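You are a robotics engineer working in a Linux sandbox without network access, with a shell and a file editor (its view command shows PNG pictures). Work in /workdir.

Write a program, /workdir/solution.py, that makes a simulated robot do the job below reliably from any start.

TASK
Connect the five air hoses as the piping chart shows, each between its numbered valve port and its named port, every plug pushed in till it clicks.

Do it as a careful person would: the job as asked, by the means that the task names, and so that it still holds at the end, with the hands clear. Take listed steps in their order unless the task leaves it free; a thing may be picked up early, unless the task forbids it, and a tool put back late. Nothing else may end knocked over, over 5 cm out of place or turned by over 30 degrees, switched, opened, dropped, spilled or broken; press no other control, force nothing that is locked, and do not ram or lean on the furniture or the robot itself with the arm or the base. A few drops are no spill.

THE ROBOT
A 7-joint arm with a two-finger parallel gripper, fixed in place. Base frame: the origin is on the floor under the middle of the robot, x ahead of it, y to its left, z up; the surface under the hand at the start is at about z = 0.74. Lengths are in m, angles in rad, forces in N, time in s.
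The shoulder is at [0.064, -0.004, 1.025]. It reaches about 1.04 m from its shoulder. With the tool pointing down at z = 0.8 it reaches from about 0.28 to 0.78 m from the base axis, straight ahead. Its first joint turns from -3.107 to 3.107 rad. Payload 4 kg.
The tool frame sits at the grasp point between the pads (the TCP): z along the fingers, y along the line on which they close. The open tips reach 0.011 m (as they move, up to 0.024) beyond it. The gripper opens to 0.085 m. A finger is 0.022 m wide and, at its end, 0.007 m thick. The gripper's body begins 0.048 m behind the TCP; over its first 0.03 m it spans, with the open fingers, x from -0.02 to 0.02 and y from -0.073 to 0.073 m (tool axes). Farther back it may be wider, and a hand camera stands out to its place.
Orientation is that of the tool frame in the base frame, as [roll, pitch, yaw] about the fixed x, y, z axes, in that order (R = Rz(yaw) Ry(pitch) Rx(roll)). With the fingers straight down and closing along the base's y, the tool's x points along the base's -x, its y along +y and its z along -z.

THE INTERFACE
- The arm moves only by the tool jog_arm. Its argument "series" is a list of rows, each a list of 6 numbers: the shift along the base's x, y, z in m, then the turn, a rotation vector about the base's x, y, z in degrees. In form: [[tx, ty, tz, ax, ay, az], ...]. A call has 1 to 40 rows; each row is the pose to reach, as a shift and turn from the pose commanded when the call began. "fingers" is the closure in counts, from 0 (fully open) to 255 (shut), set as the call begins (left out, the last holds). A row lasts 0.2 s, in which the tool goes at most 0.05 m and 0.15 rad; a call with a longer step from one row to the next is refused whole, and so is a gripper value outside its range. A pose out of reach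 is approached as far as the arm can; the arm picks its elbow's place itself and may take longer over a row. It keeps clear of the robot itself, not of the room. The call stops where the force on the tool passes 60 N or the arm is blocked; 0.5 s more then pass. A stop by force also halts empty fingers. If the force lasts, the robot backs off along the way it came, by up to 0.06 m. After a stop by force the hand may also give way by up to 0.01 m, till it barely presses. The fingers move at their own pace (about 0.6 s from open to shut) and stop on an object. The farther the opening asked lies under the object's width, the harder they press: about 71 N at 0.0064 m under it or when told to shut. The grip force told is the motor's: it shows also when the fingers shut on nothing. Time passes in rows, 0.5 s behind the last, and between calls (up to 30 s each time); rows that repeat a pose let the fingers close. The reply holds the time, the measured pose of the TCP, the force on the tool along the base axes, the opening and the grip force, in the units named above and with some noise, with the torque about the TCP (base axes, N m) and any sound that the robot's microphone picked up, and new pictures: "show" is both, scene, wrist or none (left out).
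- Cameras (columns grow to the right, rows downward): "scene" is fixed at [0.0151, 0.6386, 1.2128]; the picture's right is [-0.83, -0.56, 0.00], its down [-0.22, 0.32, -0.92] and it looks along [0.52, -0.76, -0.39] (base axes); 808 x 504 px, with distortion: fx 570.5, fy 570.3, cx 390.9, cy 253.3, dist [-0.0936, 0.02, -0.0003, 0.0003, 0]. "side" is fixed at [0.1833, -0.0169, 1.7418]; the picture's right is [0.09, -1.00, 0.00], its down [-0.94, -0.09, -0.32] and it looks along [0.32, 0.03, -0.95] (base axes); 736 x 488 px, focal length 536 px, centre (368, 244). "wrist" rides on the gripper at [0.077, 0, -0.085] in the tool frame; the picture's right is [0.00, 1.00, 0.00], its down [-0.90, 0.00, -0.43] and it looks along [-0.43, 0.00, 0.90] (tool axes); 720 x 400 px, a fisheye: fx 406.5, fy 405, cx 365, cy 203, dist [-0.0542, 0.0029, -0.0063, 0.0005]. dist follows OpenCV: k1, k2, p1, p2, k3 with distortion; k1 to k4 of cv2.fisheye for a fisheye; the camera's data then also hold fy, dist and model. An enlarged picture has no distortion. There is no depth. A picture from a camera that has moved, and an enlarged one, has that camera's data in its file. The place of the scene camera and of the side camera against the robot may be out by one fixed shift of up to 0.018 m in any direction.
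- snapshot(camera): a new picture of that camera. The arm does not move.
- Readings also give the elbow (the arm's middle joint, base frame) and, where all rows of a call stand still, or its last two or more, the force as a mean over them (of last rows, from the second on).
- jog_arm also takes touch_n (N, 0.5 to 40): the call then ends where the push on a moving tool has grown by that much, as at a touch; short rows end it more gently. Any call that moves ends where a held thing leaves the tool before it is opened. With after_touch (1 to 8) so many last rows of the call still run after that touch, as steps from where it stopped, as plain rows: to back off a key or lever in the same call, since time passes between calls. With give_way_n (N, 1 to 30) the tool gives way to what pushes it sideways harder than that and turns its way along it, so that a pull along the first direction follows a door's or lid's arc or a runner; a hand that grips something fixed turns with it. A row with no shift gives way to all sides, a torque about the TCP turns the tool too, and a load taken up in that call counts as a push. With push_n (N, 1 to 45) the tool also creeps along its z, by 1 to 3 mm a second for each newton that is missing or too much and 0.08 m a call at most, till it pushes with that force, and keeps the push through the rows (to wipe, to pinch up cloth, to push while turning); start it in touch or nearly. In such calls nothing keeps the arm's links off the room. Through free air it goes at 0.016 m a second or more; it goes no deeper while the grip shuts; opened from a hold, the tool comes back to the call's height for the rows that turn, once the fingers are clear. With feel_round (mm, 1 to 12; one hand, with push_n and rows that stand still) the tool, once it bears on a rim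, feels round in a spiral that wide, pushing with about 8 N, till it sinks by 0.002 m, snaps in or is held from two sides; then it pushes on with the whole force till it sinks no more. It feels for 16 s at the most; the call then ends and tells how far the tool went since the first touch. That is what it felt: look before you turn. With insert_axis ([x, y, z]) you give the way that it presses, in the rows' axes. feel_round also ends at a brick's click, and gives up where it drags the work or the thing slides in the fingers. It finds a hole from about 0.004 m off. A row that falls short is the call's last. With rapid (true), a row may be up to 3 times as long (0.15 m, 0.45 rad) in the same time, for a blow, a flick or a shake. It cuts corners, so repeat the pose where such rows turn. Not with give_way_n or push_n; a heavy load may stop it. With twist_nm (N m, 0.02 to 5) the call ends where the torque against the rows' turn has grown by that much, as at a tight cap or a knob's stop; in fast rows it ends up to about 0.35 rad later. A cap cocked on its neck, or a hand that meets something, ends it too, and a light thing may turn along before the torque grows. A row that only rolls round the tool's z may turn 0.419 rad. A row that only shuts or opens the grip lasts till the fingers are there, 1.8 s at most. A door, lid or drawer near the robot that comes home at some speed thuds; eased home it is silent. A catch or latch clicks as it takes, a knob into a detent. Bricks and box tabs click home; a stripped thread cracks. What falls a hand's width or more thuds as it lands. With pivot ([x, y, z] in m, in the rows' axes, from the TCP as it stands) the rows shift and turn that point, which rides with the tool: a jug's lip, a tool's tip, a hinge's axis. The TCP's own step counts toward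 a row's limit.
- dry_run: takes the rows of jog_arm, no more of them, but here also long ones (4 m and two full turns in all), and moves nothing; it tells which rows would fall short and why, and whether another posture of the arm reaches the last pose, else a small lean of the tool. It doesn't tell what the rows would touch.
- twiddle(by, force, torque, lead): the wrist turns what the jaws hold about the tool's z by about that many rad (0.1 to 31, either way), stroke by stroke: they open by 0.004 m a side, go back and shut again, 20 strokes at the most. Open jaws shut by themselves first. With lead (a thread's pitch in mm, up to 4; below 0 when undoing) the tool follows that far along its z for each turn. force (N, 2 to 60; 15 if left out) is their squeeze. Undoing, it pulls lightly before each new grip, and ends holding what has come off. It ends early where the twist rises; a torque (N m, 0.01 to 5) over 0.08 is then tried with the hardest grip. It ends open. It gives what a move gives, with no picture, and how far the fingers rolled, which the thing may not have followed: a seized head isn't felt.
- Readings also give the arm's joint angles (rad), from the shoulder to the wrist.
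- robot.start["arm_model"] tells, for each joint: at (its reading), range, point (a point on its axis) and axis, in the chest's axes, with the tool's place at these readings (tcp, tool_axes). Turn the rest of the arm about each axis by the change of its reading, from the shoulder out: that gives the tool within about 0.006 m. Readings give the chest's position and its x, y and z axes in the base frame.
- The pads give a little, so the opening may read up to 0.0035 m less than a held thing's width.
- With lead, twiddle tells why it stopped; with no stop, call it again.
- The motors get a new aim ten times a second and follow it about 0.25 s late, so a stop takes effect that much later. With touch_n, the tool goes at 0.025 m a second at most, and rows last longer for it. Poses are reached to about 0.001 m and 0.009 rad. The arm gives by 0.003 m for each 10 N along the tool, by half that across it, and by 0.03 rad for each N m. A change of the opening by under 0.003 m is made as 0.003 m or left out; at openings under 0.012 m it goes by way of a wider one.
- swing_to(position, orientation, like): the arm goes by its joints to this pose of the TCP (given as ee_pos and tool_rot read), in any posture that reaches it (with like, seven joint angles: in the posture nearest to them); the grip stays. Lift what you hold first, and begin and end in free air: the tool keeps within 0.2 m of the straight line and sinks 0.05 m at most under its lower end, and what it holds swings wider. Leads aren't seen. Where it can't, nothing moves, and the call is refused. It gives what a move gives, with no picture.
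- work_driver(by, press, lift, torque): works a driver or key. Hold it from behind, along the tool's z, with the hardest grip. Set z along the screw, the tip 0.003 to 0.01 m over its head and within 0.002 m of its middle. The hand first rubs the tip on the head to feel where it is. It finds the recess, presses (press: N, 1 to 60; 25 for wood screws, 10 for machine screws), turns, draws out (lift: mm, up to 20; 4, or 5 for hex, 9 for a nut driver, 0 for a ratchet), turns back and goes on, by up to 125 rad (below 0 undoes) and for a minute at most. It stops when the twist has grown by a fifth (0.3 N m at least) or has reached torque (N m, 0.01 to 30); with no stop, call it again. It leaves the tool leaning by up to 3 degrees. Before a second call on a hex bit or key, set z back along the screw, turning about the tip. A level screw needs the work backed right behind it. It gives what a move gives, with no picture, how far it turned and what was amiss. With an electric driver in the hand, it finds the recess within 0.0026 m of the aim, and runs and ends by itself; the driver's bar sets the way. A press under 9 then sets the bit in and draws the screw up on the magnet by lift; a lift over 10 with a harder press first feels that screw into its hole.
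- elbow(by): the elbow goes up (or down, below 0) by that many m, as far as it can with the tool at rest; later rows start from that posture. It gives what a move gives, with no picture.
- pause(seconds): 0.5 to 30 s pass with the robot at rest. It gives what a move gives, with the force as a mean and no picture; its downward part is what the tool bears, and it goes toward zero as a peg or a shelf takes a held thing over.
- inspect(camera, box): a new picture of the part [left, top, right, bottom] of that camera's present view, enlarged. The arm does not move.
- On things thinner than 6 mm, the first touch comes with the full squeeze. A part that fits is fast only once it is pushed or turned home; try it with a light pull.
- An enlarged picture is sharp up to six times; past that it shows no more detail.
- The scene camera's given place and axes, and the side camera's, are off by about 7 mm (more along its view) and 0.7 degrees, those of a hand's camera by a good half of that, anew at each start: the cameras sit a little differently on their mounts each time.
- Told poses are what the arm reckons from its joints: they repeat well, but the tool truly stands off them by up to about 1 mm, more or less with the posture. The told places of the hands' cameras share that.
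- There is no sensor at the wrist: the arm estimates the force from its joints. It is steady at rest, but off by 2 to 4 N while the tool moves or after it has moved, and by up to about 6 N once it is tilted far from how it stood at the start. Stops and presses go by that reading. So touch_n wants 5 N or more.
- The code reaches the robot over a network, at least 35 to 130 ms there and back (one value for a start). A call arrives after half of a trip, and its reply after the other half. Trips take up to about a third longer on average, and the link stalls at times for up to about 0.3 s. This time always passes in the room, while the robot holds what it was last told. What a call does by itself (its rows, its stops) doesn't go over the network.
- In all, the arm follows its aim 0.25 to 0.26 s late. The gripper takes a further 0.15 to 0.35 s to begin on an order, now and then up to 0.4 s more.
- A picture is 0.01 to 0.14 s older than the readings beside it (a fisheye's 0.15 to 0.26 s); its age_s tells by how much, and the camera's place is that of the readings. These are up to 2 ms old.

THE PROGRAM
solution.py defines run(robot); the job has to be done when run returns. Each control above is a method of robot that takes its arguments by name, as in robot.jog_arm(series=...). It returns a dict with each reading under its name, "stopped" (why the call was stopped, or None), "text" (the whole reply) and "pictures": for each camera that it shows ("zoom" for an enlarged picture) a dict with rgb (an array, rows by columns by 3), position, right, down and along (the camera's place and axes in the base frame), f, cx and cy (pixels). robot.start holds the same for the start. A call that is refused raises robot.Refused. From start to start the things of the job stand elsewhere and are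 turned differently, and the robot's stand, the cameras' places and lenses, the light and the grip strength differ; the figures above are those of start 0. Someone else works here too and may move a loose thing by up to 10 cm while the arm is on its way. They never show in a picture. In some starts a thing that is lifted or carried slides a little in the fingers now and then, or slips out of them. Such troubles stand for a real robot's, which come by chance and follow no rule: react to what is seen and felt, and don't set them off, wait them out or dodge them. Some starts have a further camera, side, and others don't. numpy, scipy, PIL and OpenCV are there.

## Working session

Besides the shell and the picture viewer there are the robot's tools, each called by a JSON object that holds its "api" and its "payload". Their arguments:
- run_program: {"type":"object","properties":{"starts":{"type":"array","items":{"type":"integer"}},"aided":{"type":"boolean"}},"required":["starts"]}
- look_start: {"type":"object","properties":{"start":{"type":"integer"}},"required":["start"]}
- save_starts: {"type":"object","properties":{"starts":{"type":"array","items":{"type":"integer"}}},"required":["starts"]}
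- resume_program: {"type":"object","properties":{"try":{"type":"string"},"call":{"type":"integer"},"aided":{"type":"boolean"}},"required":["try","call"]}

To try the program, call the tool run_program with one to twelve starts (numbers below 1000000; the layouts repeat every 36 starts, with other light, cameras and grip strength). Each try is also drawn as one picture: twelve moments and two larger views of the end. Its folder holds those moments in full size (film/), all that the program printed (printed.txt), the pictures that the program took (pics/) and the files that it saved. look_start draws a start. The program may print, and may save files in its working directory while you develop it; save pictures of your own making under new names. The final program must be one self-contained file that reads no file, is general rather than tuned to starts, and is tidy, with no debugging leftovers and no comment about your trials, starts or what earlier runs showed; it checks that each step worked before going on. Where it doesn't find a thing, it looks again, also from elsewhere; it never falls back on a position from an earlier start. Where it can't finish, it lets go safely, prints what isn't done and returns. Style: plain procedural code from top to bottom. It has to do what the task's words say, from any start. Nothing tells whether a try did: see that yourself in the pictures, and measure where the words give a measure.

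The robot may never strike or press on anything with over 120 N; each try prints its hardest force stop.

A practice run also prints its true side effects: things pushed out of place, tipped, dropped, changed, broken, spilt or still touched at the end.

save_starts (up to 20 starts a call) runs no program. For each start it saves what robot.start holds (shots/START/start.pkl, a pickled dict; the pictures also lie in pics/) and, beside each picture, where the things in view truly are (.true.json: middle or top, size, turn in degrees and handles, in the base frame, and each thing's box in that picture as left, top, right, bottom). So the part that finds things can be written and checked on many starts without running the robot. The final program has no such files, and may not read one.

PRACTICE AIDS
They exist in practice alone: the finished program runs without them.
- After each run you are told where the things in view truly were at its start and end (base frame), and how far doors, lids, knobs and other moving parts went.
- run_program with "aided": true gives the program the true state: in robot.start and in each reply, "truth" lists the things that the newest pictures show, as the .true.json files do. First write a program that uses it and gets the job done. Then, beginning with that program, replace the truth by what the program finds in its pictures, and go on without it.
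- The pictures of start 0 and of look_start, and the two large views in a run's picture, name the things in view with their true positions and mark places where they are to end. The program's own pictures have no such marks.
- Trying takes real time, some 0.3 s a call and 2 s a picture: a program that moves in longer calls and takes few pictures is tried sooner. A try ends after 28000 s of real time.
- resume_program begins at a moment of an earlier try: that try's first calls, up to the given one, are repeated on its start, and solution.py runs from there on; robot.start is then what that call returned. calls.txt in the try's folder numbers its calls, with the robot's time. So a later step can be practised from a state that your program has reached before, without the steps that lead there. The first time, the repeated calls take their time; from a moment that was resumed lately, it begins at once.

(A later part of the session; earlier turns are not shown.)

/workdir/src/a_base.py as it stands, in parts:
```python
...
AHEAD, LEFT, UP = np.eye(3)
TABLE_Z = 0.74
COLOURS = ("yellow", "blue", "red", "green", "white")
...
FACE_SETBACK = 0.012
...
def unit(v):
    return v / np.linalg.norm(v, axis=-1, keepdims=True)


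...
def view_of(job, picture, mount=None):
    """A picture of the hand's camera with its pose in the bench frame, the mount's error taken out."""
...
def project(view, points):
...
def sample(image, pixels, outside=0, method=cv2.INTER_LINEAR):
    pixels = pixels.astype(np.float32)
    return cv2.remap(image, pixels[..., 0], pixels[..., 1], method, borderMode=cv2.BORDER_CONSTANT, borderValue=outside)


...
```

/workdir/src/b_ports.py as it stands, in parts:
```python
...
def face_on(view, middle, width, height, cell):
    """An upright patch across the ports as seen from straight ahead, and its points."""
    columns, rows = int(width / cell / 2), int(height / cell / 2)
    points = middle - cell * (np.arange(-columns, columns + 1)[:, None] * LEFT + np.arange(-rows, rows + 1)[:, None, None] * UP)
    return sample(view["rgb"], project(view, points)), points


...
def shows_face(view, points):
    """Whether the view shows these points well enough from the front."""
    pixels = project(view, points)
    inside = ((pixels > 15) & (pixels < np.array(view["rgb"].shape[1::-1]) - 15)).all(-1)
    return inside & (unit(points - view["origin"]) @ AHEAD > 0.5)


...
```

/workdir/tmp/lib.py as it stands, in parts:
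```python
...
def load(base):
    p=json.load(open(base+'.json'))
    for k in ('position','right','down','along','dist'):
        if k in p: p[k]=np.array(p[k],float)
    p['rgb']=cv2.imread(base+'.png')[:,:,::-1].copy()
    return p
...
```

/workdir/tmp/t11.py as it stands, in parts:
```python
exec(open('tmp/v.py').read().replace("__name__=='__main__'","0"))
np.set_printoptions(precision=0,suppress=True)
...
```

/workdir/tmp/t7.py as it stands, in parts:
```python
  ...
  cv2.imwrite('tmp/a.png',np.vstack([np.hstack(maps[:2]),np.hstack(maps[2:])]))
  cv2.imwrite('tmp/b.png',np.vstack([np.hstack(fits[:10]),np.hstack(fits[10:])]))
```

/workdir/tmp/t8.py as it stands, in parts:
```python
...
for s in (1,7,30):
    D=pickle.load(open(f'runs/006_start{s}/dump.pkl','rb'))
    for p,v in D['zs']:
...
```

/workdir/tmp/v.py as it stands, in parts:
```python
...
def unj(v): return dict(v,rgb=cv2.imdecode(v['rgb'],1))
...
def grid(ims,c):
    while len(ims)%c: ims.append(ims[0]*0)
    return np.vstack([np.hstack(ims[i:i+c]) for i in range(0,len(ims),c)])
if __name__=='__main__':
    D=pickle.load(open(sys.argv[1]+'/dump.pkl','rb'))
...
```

View /workdir/tmp/a.png

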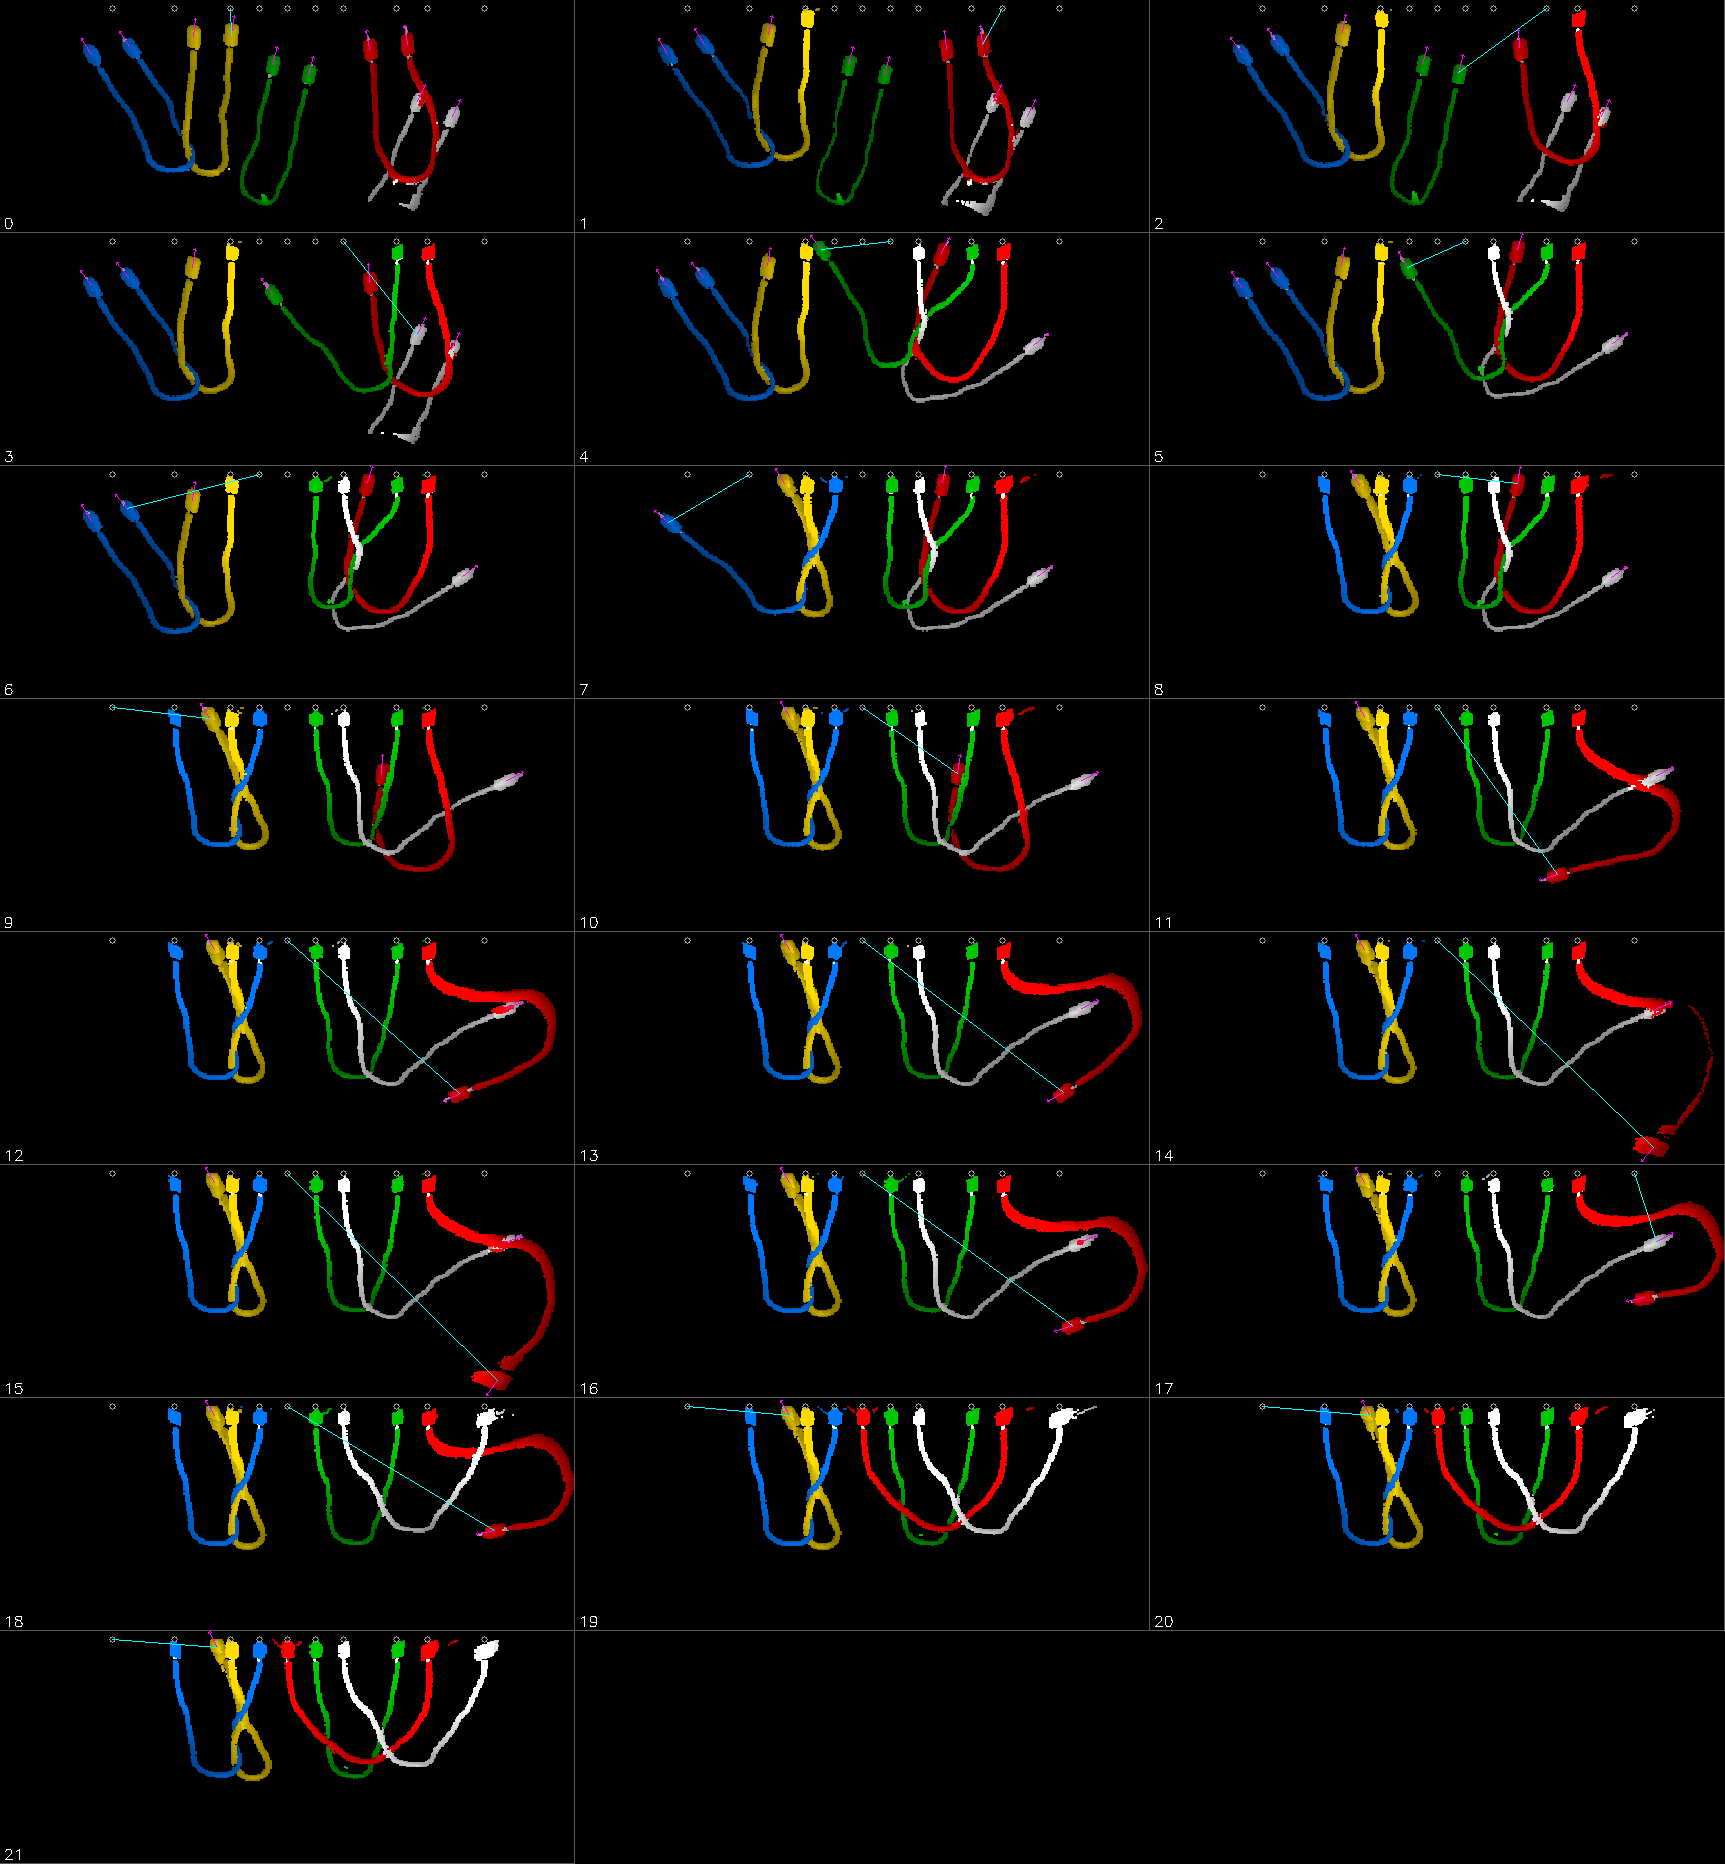

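```bash
cd /workdir && cat src/x_survey.py && cat > tmp/c1.py <<'EOF'
exec(open('tmp/v.py').read().replace("__name__=='__main__'","0"))
ims=[];labs=[]
for s in (1,7,26,30):
    D=pickle.load(open(f'runs/006_start{s}/dump.pkl','rb'))
    print(D.keys(), type(D['chart']), type(D['pics']), D['job'].keys())
    ch=D['chart']
    ch=ch if isinstance(ch,list) else [ch]
    for c in ch:
        rgb=c['rgb'] if c['rgb'].ndim==3 else cv2.imdecode(c['rgb'],1)
        ims.append(rgb[...,::-1])
cv2.imwrite('tmp/a.png',grid(ims,2))
EOF
python tmp/c1.py
```

```text
def survey(robot):
    r = robot.start
    job = dict(robot=robot, pose=(np.array(r["ee_pos"]), Rotation.from_euler("xyz", r["tool_rot"])))
    mount = np.zeros(6)
    a0 = yaw_of(job["pose"][0])
    a = a0
    P, R = heading(a) * 0.52 + 1.15 * UP, tool_rotation(a, 0.2)
    try:
        o = robot.swing_to(position=P.tolist(), orientation=R.as_euler("xyz").tolist(), like=[a - 0.8, 0.55, -1.1, 1.5, 0.6 - np.pi, -1.3, -0.7])
        print(o["text"])
        job["pose"] = (np.array(o["ee_pos"]), Rotation.from_euler("xyz", o["tool_rot"]))
    except robot.Refused as e:
        print("refused", e)
    for da in (0, -np.sign(a0) * 0.6, np.sign(a0) * 0.6):
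        a = a0 + da
        o = move(job, heading(a) * 0.47 + 1.10 * UP, tool_rotation(a, 0.2), show="wrist")
        f = find_buttons(camera_of(o["pictures"]["wrist"], mount))
        if f: break
    mid, u = f
    yaw = yaw_of(u); v = np.cross(UP, u)
    O = mid - 0.025 * u; O[2] = 0.793
    P = []
    def look(T, y, lean, d):
        R = tool_rotation(yaw + y, lean)
        o = move(job, T - d * R.apply(CAMERA_VIEW_IN_TOOL) - R.apply(CAMERA_IN_TOOL), R, show="wrist")
        print(o["time_s"], o["joint angles"], o["stopped"])
        P.append(o["pictures"]["wrist"])
        return o
    o = look(O, 0, 0.25, 0.33)
    f = find_buttons(camera_of(o["pictures"]["wrist"], mount))
    if f:
        mid, u = f
        yaw = yaw_of(u); v = np.cross(UP, u)
        O = mid - 0.025 * u; O[2] = 0.793
    for vv, y, lean, d in [(0.22, 0, 0.45, 0.22), (0.2, 0.45, 0.3, 0.24), (0.14, -0.45, 0.35, 0.24), (0, 0, 0.5, 0.21), (0.0, 0.45, 0.3, 0.24), (-0.2, -0.45, 0.3, 0.26), (-0.25, 0, 0.45, 0.22), (-0.2, 0.4, 0.35, 0.26)]:
        look(O + vv * v, y, lean, d)
    G=[O+k*v for k in (.28,.18,.09,.045,0,-.045,-.09,-.175,-.225,-.315)]
    M,mount,c=fit_ports(P,G,u)
    v=unit((M[0]-M[-1])*[1,1,0]);u=np.cross(v,UP)
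    job.update(mount=mount, u=u, v=v, ports=dict(zip("BACK PUSH 1 2 3 4 5 CLOSE OPEN SEAT".split(), M)))
    print(mount*1000, M[4], u)
    return job
dict_keys(['job', 'views', 'zs', 'pics', 'chart', 'truth']) <class 'list'> <class 'list'> dict_keys(['origin', 'turn', 'mount', 'connected', 'position', 'rotation', 'force', 'width', 'ports', 'chart'])
dict_keys(['job', 'views', 'zs', 'pics', 'chart', 'truth']) <class 'list'> <class 'list'> dict_keys(['origin', 'turn', 'mount', 'connected', 'position', 'rotation', 'force', 'width', 'ports', 'chart'])
dict_keys(['job', 'views', 'zs', 'pics', 'chart', 'truth']) <class 'list'> <class 'list'> dict_keys(['origin', 'turn', 'mount', 'connected', 'position', 'rotation', 'force', 'width', 'ports', 'chart'])
dict_keys(['job', 'views', 'zs', 'pics', 'chart', 'truth']) <class 'list'> <class 'list'> dict_keys(['origin', 'turn', 'mount', 'connected', 'position', 'rotation', 'force', 'width', 'ports', 'chart'])
```

View /workdir/tmp/a.png

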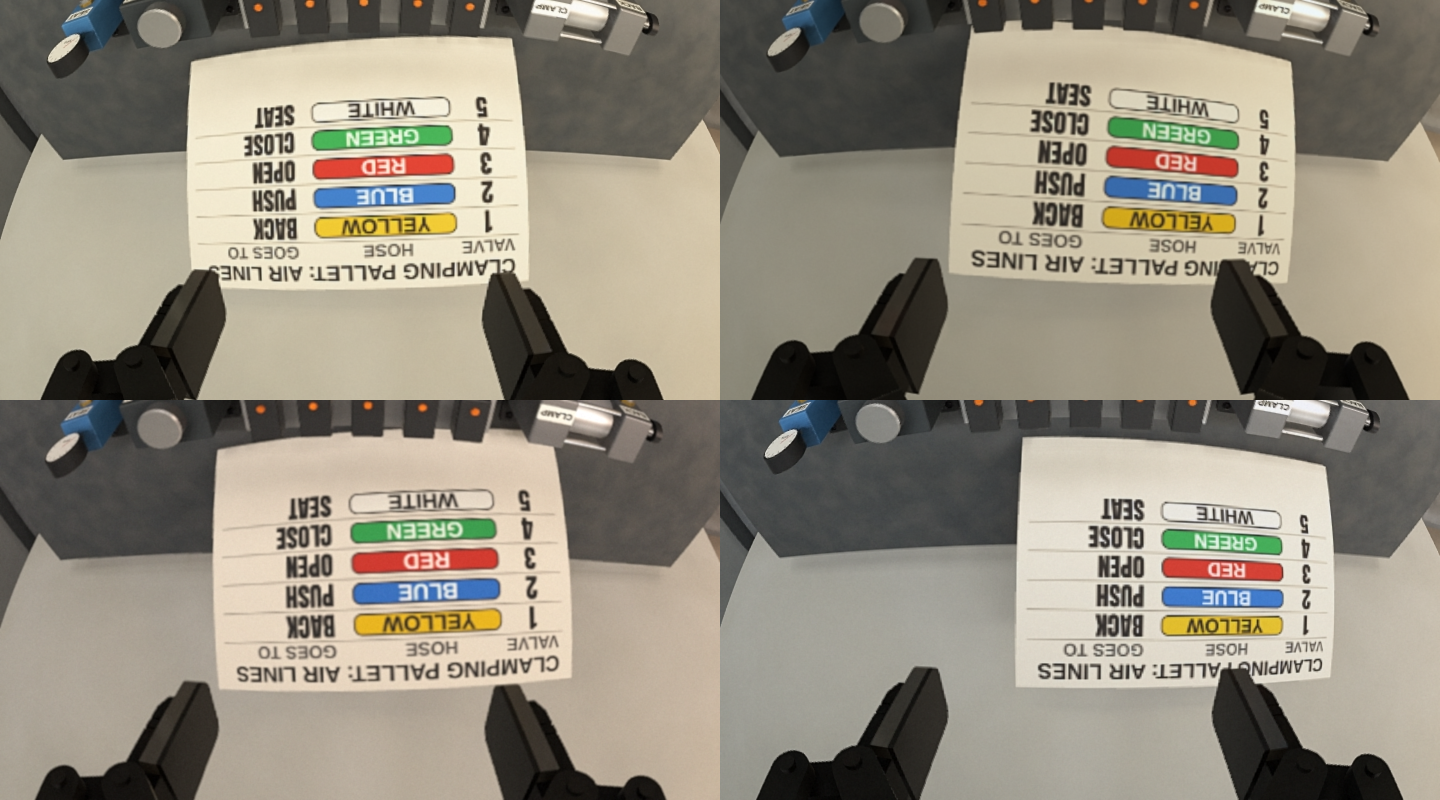

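```bash
cd /workdir && cat > tmp/c2.py <<'EOF'
exec(open('tmp/v.py').read().replace("__name__=='__main__'","0"))
import json
def dec(c): return c if c['rgb'].ndim==3 else unj(c)
rows=[]
for s in (1,7,26,30):
    D=pickle.load(open(f'runs/006_start{s}/dump.pkl','rb'));job=D['job']
    print([ (k, v) for t in D['truth'] for k,v in t.items() if 'chart' in str(t).lower()][:8] if isinstance(D['truth'],list) else D['truth'].keys())
    print(len(D['chart']),D['chart'][0].keys(), D['pics'][0].keys())
    r=[]
    for name,m in job['ports'].items():
        best=[]
        for p in D['pics']:
            v=dec(p); 
            c=m+FACE_SETBACK*AHEAD+0.018*UP
            pix=project(v,c)
            if not (shows_face(v,c)): continue
            d=v['origin']-c
            best.append((np.linalg.norm(d)/abs(unit(d)[0])**2,v))
        best.sort(key=lambda a:a[0])
        r.append(np.vstack([face_on(b[1],c,0.056,0.05,0.0004)[0] for b in best[:1]]))
    rows.append(np.hstack(r))
cv2.imwrite('tmp/a.png',np.vstack(rows)[...,::-1])
EOF
python tmp/c2.py; python - <<'EOF'
import json,glob
for s in (1,7,30):
    for f in glob.glob(f'/workdir/shots/{s}/pics/*scene*.true.json'):
        T=json.load(open(f))
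        print([t for t in (T if isinstance(T,list) else T.get('things',T)) if 'plug' not in str(t) and 'hose' not in str(t)][:20])
    break
EOF
```

```text
[]
1 dict_keys(['position', 'right', 'down', 'along', 'f', 'cx', 'cy', 'fy', 'dist', 'model', 'age_s', 'rgb']) dict_keys(['position', 'right', 'down', 'along', 'f', 'cx', 'cy', 'fy', 'dist', 'model', 'age_s', 'rgb'])
[]Traceback (most recent call last):
  File "/workdir/tmp/c2.py", line 15, in <module>
    pix=project(v,c)
  File "<string>", line 81, in project
KeyError: 'origin'
```

View /workdir/tmp/a.png

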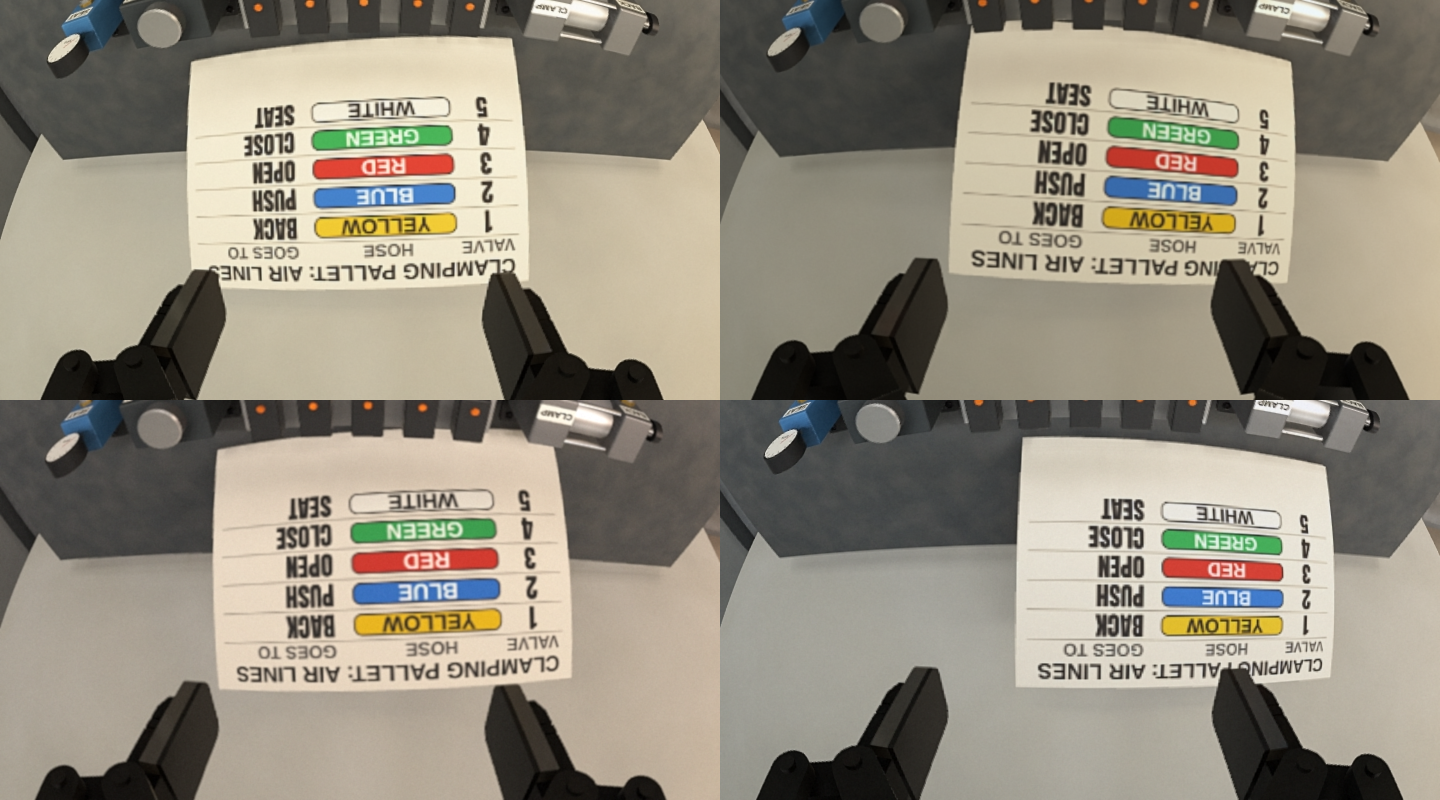

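```bash
cd /workdir && sed -i 's/v=dec(p); /v=view_of(job,dec(p))/' tmp/c2.py && python tmp/c2.py | cut -c1-200 | head -3; ls shots/1 shots/1/pics; python - <<'EOF'
import json,glob
for f in glob.glob('/workdir/shots/1/pics/*scene*.true.json'):
    T=json.load(open(f))
    print(str(T)[:300]); 
    print([ (t.get('name')) for t in T] if isinstance(T,list) else T.keys())
EOF
```

```text
[]
1 dict_keys(['position', 'right', 'down', 'along', 'f', 'cx', 'cy', 'fy', 'dist', 'model', 'age_s', 'rgb']) dict_keys(['position', 'right', 'down', 'along', 'f', 'cx', 'cy', 'fy', 'dist', 'model', 'ag
[]
shots/1:
pics
start.pkl

shots/1/pics:
000_scene.json
000_scene.png
000_scene.true.json
000_side.json
000_side.png
000_side.true.json
000_wrist.json
000_wrist.png
000_wrist.true.json
{'time_s': 0.0, 'things': [{'name': 'yellow hose', 'centre': [0.467, 0.266, 0.744], 'corners': [[0.378, 0.287, 0.743], [0.545, 0.188, 0.748], [0.575, 0.24, 0.748], [0.4, 0.321, 0.743]], 'top_z': 0.748, 'box': [279, 126, 401, 173]}, {'name': 'yellow plug', 'centre': [0.595, 0.228, 0.748], 'size': [0.
dict_keys(['time_s', 'things'])
```

View /workdir/tmp/a.png

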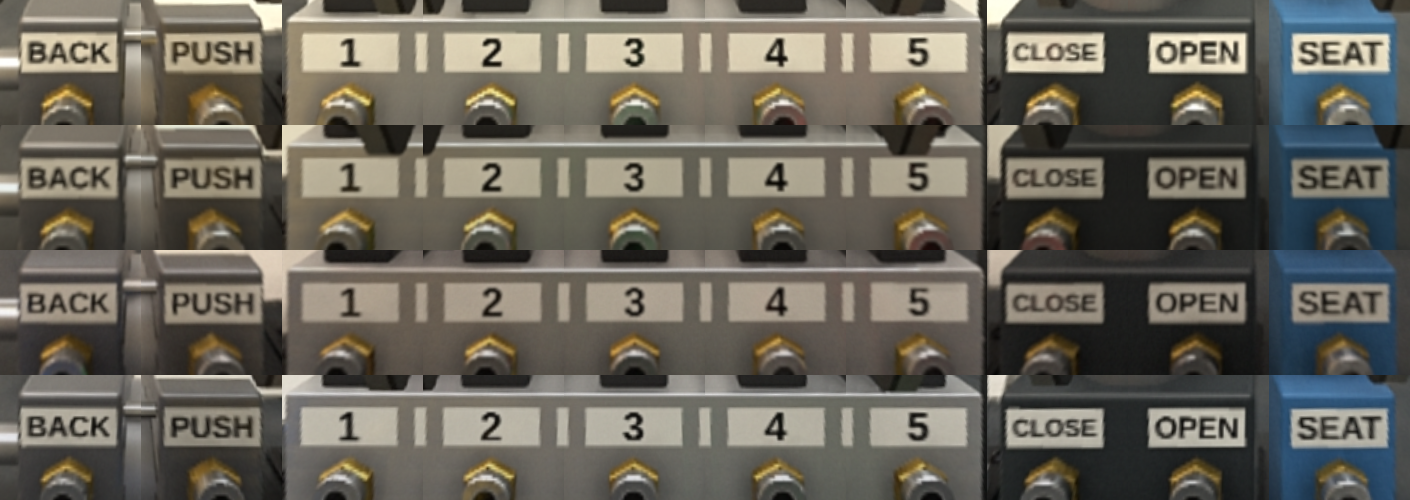

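```bash
cd /workdir && cat > src/c_chart.py <<'EOF'


# ---------------------------------------------------------------- the chart

HUES = {"yellow": (36, 66), "blue": (200, 232), "red": (-18, 18), "green": (115, 155)}
CHART_SETBACK = 0.18
LABEL_RISE = 0.022
LABEL_CELL = 0.0004


def hue_saturation_value(rgb):
    hue, saturation, value = cv2.split(cv2.cvtColor(rgb.astype(np.float32), cv2.COLOR_RGB2HSV))
    return (hue + 30) % 360 - 30, saturation, value


def label_patches(views, mouth):
    """The label over a port in grey, from the two views that show it best."""
    middle = mouth + FACE_SETBACK * AHEAD + LABEL_RISE * UP
    views = sorted((view for view in views if shows_face(view, middle)),
                   key=lambda view: np.linalg.norm(middle - view["origin"]) / unit(middle - view["origin"])[0]**2)
    return [face_on(view, middle, 0.041, 0.018, LABEL_CELL)[0].mean(2, dtype=np.float32) for view in views[:2]]


def bar_ends(sheet):
    """The left and right end of each coloured bar on the chart, from the top down."""
    hue, saturation, value = hue_saturation_value(sheet)
    bars = {}
    for colour, (low, high) in HUES.items():
        mask = (hue > low) & (hue < high) & (saturation > 0.5) & (value > 50)
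        count, parts, stats, _ = cv2.connectedComponentsWithStats(cv2.morphologyEx(mask.astype(np.uint8), cv2.MORPH_CLOSE, np.ones((3, 15))))
        long = [i for i in range(1, count) if stats[i, 2] > max(3 * stats[i, 3], 0.08 * sheet.shape[1])]
        if long:
            rows, columns = np.nonzero(parts == max(long, key=lambda i: stats[i, 4]))
            ends = np.percentile(columns, [0.2, 99.8])
            bars[colour] = np.c_[ends, np.polyval(np.polyfit(columns, rows, 1), ends)]
    return dict(sorted(bars.items(), key=lambda bar: bar[1][:, 1].mean()))


def chart_entry(sheet, to_sheet, row, left, right):
    """The ink, from 0 to 1, of a row's entry between these multiples of the bar's length, cropped."""
    places = np.dstack(np.meshgrid(np.arange(left, right, 0.004), row + np.linspace(-0.43, 0.43, 50)))
    grey = sample(sheet, cv2.perspectiveTransform(places, to_sheet)).mean(2, dtype=np.float32)
    ink = np.clip((np.percentile(grey, 80) - grey) / (np.percentile(grey, 80) - grey.min() + 1), 0, 1)
    rows, columns = (np.flatnonzero((ink > 0.6).sum(axis) >= 2) for axis in (1, 0))
    return ink[rows[0]:rows[-1] + 1, columns[0]:columns[-1] + 1] if len(rows) and len(columns) else ink


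def likeness(ink, widths, patches):
    """How well an entry, stretched to one of these widths, matches a label, up to 1."""
    best = 0
    for width, height in itertools.product(widths, (0.008, 0.0095, 0.011)):
        word = cv2.resize(ink, (int(width / LABEL_CELL), int(height / LABEL_CELL)), interpolation=cv2.INTER_AREA)
        word = cv2.GaussianBlur(np.pad(word, ((2, 2), (max((80 - word.shape[1]) // 2, 1),) * 2)), (0, 0), 1)
        best = max([best] + [cv2.matchTemplate(-patch, word, cv2.TM_CCOEFF_NORMED).max() for patch in patches])
    return best


def read_chart(view, labels):
    """For each colour its valve port and its named port, found by matching the chart's entries with the
    ports' labels. Gives None unless all of them match well."""
    sheet = face_on(view, CHART_SETBACK * AHEAD + (TABLE_Z + 0.17) * UP, 0.7, 0.36, 0.0007)[0]
    bars = bar_ends(sheet)
    if len(bars) < len(HUES):
        return None
    least, chart = 0.45, None
    for white_row in range(len(COLOURS)):
        colours = list(bars)[:white_row] + ["white"] + list(bars)[white_row:]
        corners = np.array([[end, colours.index(colour)] for colour in bars for end in (0, 1)], float)
        to_sheet = cv2.findHomography(corners, np.vstack(list(bars.values())))[0]
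        scores = np.array([[likeness(ink, widths, patches) for patches in labels] for row in range(len(colours))
                           for span, widths in (((-0.4, -0.06), (0.005, 0.007, 0.009)), ((1.06, 1.7), (0.031, 0.033, 0.035)))
                           for ink in [chart_entry(sheet, to_sheet, row, *span)]])
        entries, ports = linear_sum_assignment(-scores)
        if scores[entries, ports].min() > least:
            least, chart = scores[entries, ports].min(), dict(zip(colours, map(tuple, ports.reshape(-1, 2).tolist())))
    return chart
EOF
cat > tmp/c3.py <<'EOF'
exec(open('tmp/v.py').read().replace("__name__=='__main__'","0"))
src=open('src/c_chart.py').read().replace("        if scores[entries, ports].min() > least:","        print(white_row,ports,scores[entries,ports].round(2)); globals()['SC']=scores; globals()['SH']=sheet; globals()['TS']=to_sheet\n        if scores[entries, ports].min() > least:")
exec(src)
np.set_printoptions(precision=2,suppress=True,linewidth=200)
import time
def dec(c): return c if c['rgb'].ndim==3 else unj(c)
ims=[]
for s in (1,7,26,30):
    D=pickle.load(open(f'runs/006_start{s}/dump.pkl','rb'));job=D['job']
    views=[view_of(job,dec(p)) for p in D['pics']]
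    labels=[label_patches(views,m) for m in job['ports'].values()]
    t=time.time();print(read_chart(view_of(job,dec(D['chart'][0])),labels),time.time()-t)
    if s==30: print(SC)
    im=SH.copy()
    for r in range(5):
        for l,rr in ((-0.4,-0.06),(1.06,1.7),(0,1)):
            cv2.polylines(im,[cv2.perspectiveTransform(np.array([[[l,r-.43],[rr,r-.43],[rr,r+.43],[l,r+.43]]]),TS).astype(np.int32)],True,(255,0,255),1)
    ims.append(cv2.resize(im[...,::-1],None,fx=.7,fy=.7,interpolation=cv2.INTER_AREA))
cv2.imwrite('tmp/a.png',grid(ims,2))
EOF
python tmp/c3.py
```

```text
None 0.12897968292236328Traceback (most recent call last):
  File "/workdir/tmp/c3.py", line 14, in <module>
    im=SH.copy()
       ^^
NameError: name 'SH' is not defined
```

View /workdir/tmp/a.png

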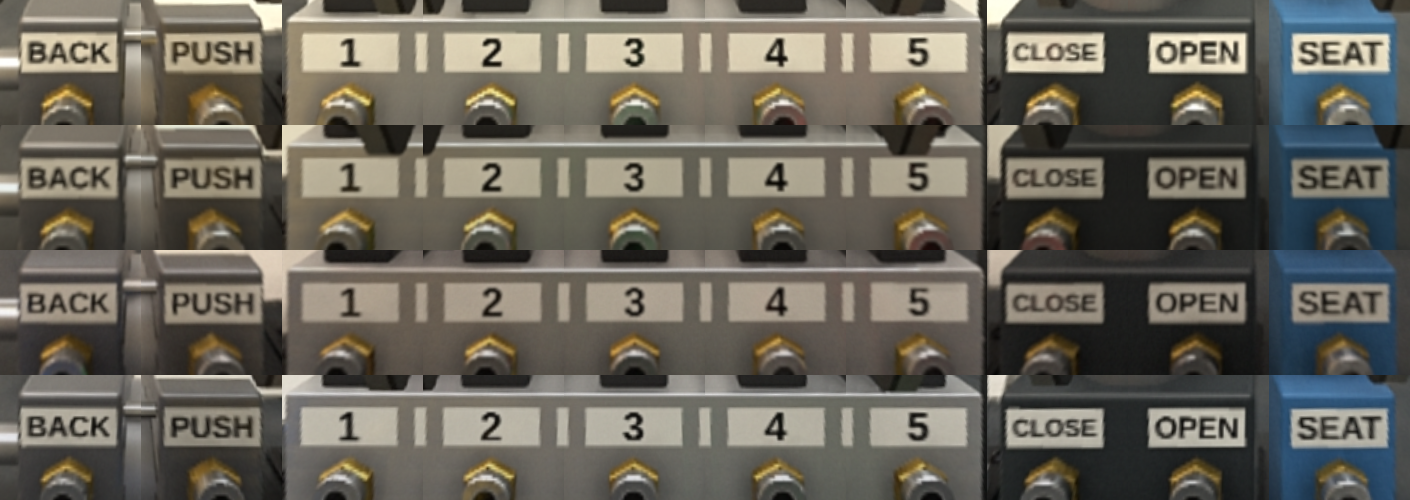

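```bash
cd /workdir && cat > tmp/c4.py <<'EOF'
exec(open('tmp/v.py').read().replace("__name__=='__main__'","0"))
exec(open('src/c_chart.py').read())
def dec(c): return c if c['rgb'].ndim==3 else unj(c)
ims=[]
for s in (1,7,26,30):
    D=pickle.load(open(f'runs/006_start{s}/dump.pkl','rb'));job=D['job']
    sheet = face_on(view_of(job,dec(D['chart'][0])), CHART_SETBACK * AHEAD + (TABLE_Z + 0.17) * UP, 0.7, 0.5, 0.0007)[0]
    print(bar_ends(sheet))
    ims.append(cv2.resize(sheet[...,::-1],None,fx=.5,fy=.5,interpolation=cv2.INTER_AREA))
cv2.imwrite('tmp/b.png',grid(ims,2))
EOF
python tmp/c4.py | cut -c1-150
```

```text
{'yellow': array([[374.        , 259.55539779],
       [560.        , 252.29253172]]), 'blue': array([[372.        , 307.83247974],
       [480.        , 296.36811867]]), 'red': array([[367.        , 356.93386623],
       [569.        , 345.73686274]])}
{'yellow': array([[288.        , 252.93851753],
       [470.        , 262.96614557]]), 'red': array([[264.        , 347.95686581],
       [463.        , 363.34720556]])}
{'yellow': array([[307.        , 275.10427259],
       [506.        , 264.26385204]]), 'red': array([[294.        , 380.48502277],
       [511.        , 363.91666275]])}
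{'yellow': array([[217.        , 245.49433268],
       [396.        , 247.12513793]]), 'blue': array([[206.        , 289.19949424],
       [390.        , 291.85297662]]), 'red': array([[191.        , 337.10463284],
       [385.716     , 340.15125029]])}
```

View /workdir/tmp/b.png

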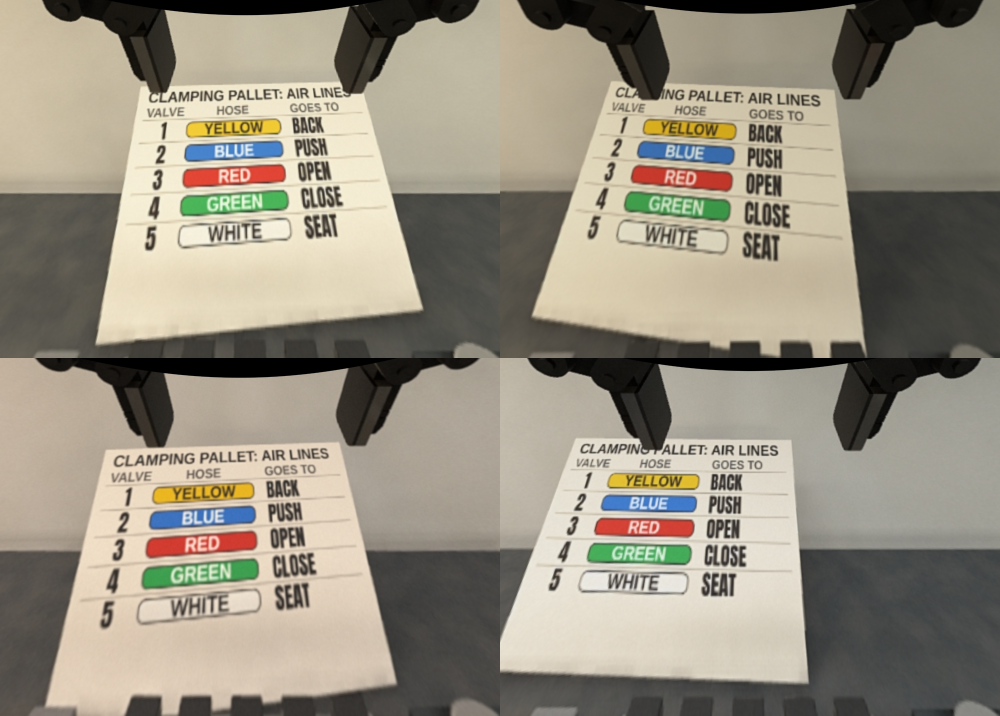

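```bash
cd /workdir && python - <<'EOF'
s=open('src/c_chart.py').read()
s=s.replace('''    hue, saturation, value = hue_saturation_value(sheet)
''','''    grey = sheet.mean(2)
    hue, saturation, value = hue_saturation_value(sheet / np.median(sheet[grey >= np.percentile(grey, 90)], 0))
''').replace("(saturation > 0.5) & (value > 50)","(saturation > 0.42) & (value > 0.4)").replace("np.ones((3, 15))","np.ones((3, 35))")
s=s.replace("(TABLE_Z + 0.17) * UP, 0.7, 0.36, 0.0007","(TABLE_Z + 0.18) * UP, 0.76, 0.36, 0.0007")
open('src/c_chart.py','w').write(s)
EOF
python tmp/c3.py
```

```text
0 [6 9 2 0 3 1 4 8 5 7] [0.76 0.33 0.93 0.82 0.91 0.83 0.92 0.82 0.93 0.84]
1 [4 0 2 9 3 1 6 8 5 7] [0.85 0.68 0.85 0.36 0.88 0.62 0.86 0.72 0.9  0.74]
2 [2 0 3 1 6 9 4 8 5 7] [0.88 0.73 0.88 0.64 0.8  0.32 0.89 0.64 0.92 0.77]
3 [4 0 3 1 2 8 6 9 5 7] [0.79 0.7  0.91 0.76 0.93 0.63 0.77 0.22 0.91 0.66]
4 [2 0 3 1 4 8 5 7 6 9] [0.93 0.82 0.91 0.83 0.92 0.82 0.93 0.84 0.92 0.81]
{'yellow': (2, 0), 'blue': (3, 1), 'red': (4, 8), 'green': (5, 7), 'white': (6, 9)} 4.77335000038147
0 [6 9 2 0 3 1 4 8 5 7] [0.75 0.32 0.92 0.84 0.91 0.87 0.94 0.82 0.94 0.86]
1 [2 0 6 9 3 1 4 8 5 7] [0.94 0.67 0.73 0.34 0.88 0.61 0.93 0.75 0.91 0.75]
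2 [2 0 3 1 6 9 4 8 5 7] [0.89 0.75 0.9  0.65 0.8  0.29 0.9  0.68 0.93 0.75]
3 [4 0 3 1 2 8 6 9 5 7] [0.82 0.7  0.91 0.78 0.94 0.64 0.78 0.27 0.92 0.72]
4 [2 0 3 1 4 8 5 7 6 9] [0.92 0.84 0.91 0.87 0.94 0.82 0.94 0.86 0.92 0.83]
{'yellow': (2, 0), 'blue': (3, 1), 'red': (4, 8), 'green': (5, 7), 'white': (6, 9)} 5.108537435531616
0 [6 9 2 0 3 1 4 8 5 7] [0.74 0.34 0.93 0.83 0.91 0.83 0.93 0.79 0.94 0.84]
1 [2 0 6 1 3 9 4 8 5 7] [0.95 0.67 0.72 0.44 0.9  0.49 0.92 0.74 0.91 0.76]
2 [2 0 3 1 6 9 4 8 5 7] [0.86 0.74 0.89 0.68 0.81 0.27 0.89 0.65 0.92 0.77]
3 [4 0 3 1 2 8 6 9 5 7] [0.82 0.71 0.92 0.77 0.94 0.63 0.78 0.25 0.91 0.72]
4 [2 0 3 1 4 8 5 7 6 9] [0.93 0.83 0.91 0.83 0.93 0.79 0.94 0.84 0.94 0.8 ]
{'yellow': (2, 0), 'blue': (3, 1), 'red': (4, 8), 'green': (5, 7), 'white': (6, 9)} 4.654738664627075
0 [6 9 2 0 3 1 4 8 5 7] [0.72 0.38 0.92 0.82 0.92 0.86 0.93 0.81 0.94 0.86]
1 [2 0 6 9 3 1 4 8 5 7] [0.94 0.63 0.71 0.42 0.87 0.62 0.9  0.74 0.91 0.73]
2 [2 0 3 1 6 9 4 8 5 7] [0.86 0.75 0.9  0.64 0.8  0.4  0.88 0.64 0.93 0.71]
3 [2 0 3 1 4 8 6 9 5 7] [0.84 0.69 0.92 0.78 0.89 0.61 0.79 0.23 0.91 0.7 ]
4 [2 0 3 1 4 8 5 7 6 9] [0.92 0.82 0.92 0.86 0.93 0.81 0.94 0.86 0.93 0.81]
{'yellow': (2, 0), 'blue': (3, 1), 'red': (4, 8), 'green': (5, 7), 'white': (6, 9)} 4.385824680328369
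[[0.2  0.22 0.92 0.79 0.83 0.81 0.8  0.22 0.26 0.29]
 [0.82 0.52 0.18 0.12 0.13 0.18 0.18 0.55 0.57 0.53]
 [0.18 0.21 0.84 0.92 0.83 0.77 0.8  0.23 0.24 0.26]
 [0.52 0.86 0.19 0.18 0.2  0.19 0.17 0.5  0.53 0.41]
 [0.2  0.25 0.87 0.84 0.93 0.82 0.87 0.23 0.2  0.28]
 [0.58 0.52 0.21 0.15 0.17 0.18 0.12 0.45 0.81 0.44]
 [0.27 0.24 0.84 0.8  0.85 0.94 0.82 0.24 0.24 0.33]
 [0.45 0.55 0.2  0.25 0.21 0.26 0.24 0.86 0.45 0.49]
 [0.23 0.28 0.81 0.77 0.84 0.83 0.93 0.22 0.23 0.28]
 [0.46 0.51 0.23 0.21 0.25 0.28 0.26 0.47 0.47 0.81]]
```

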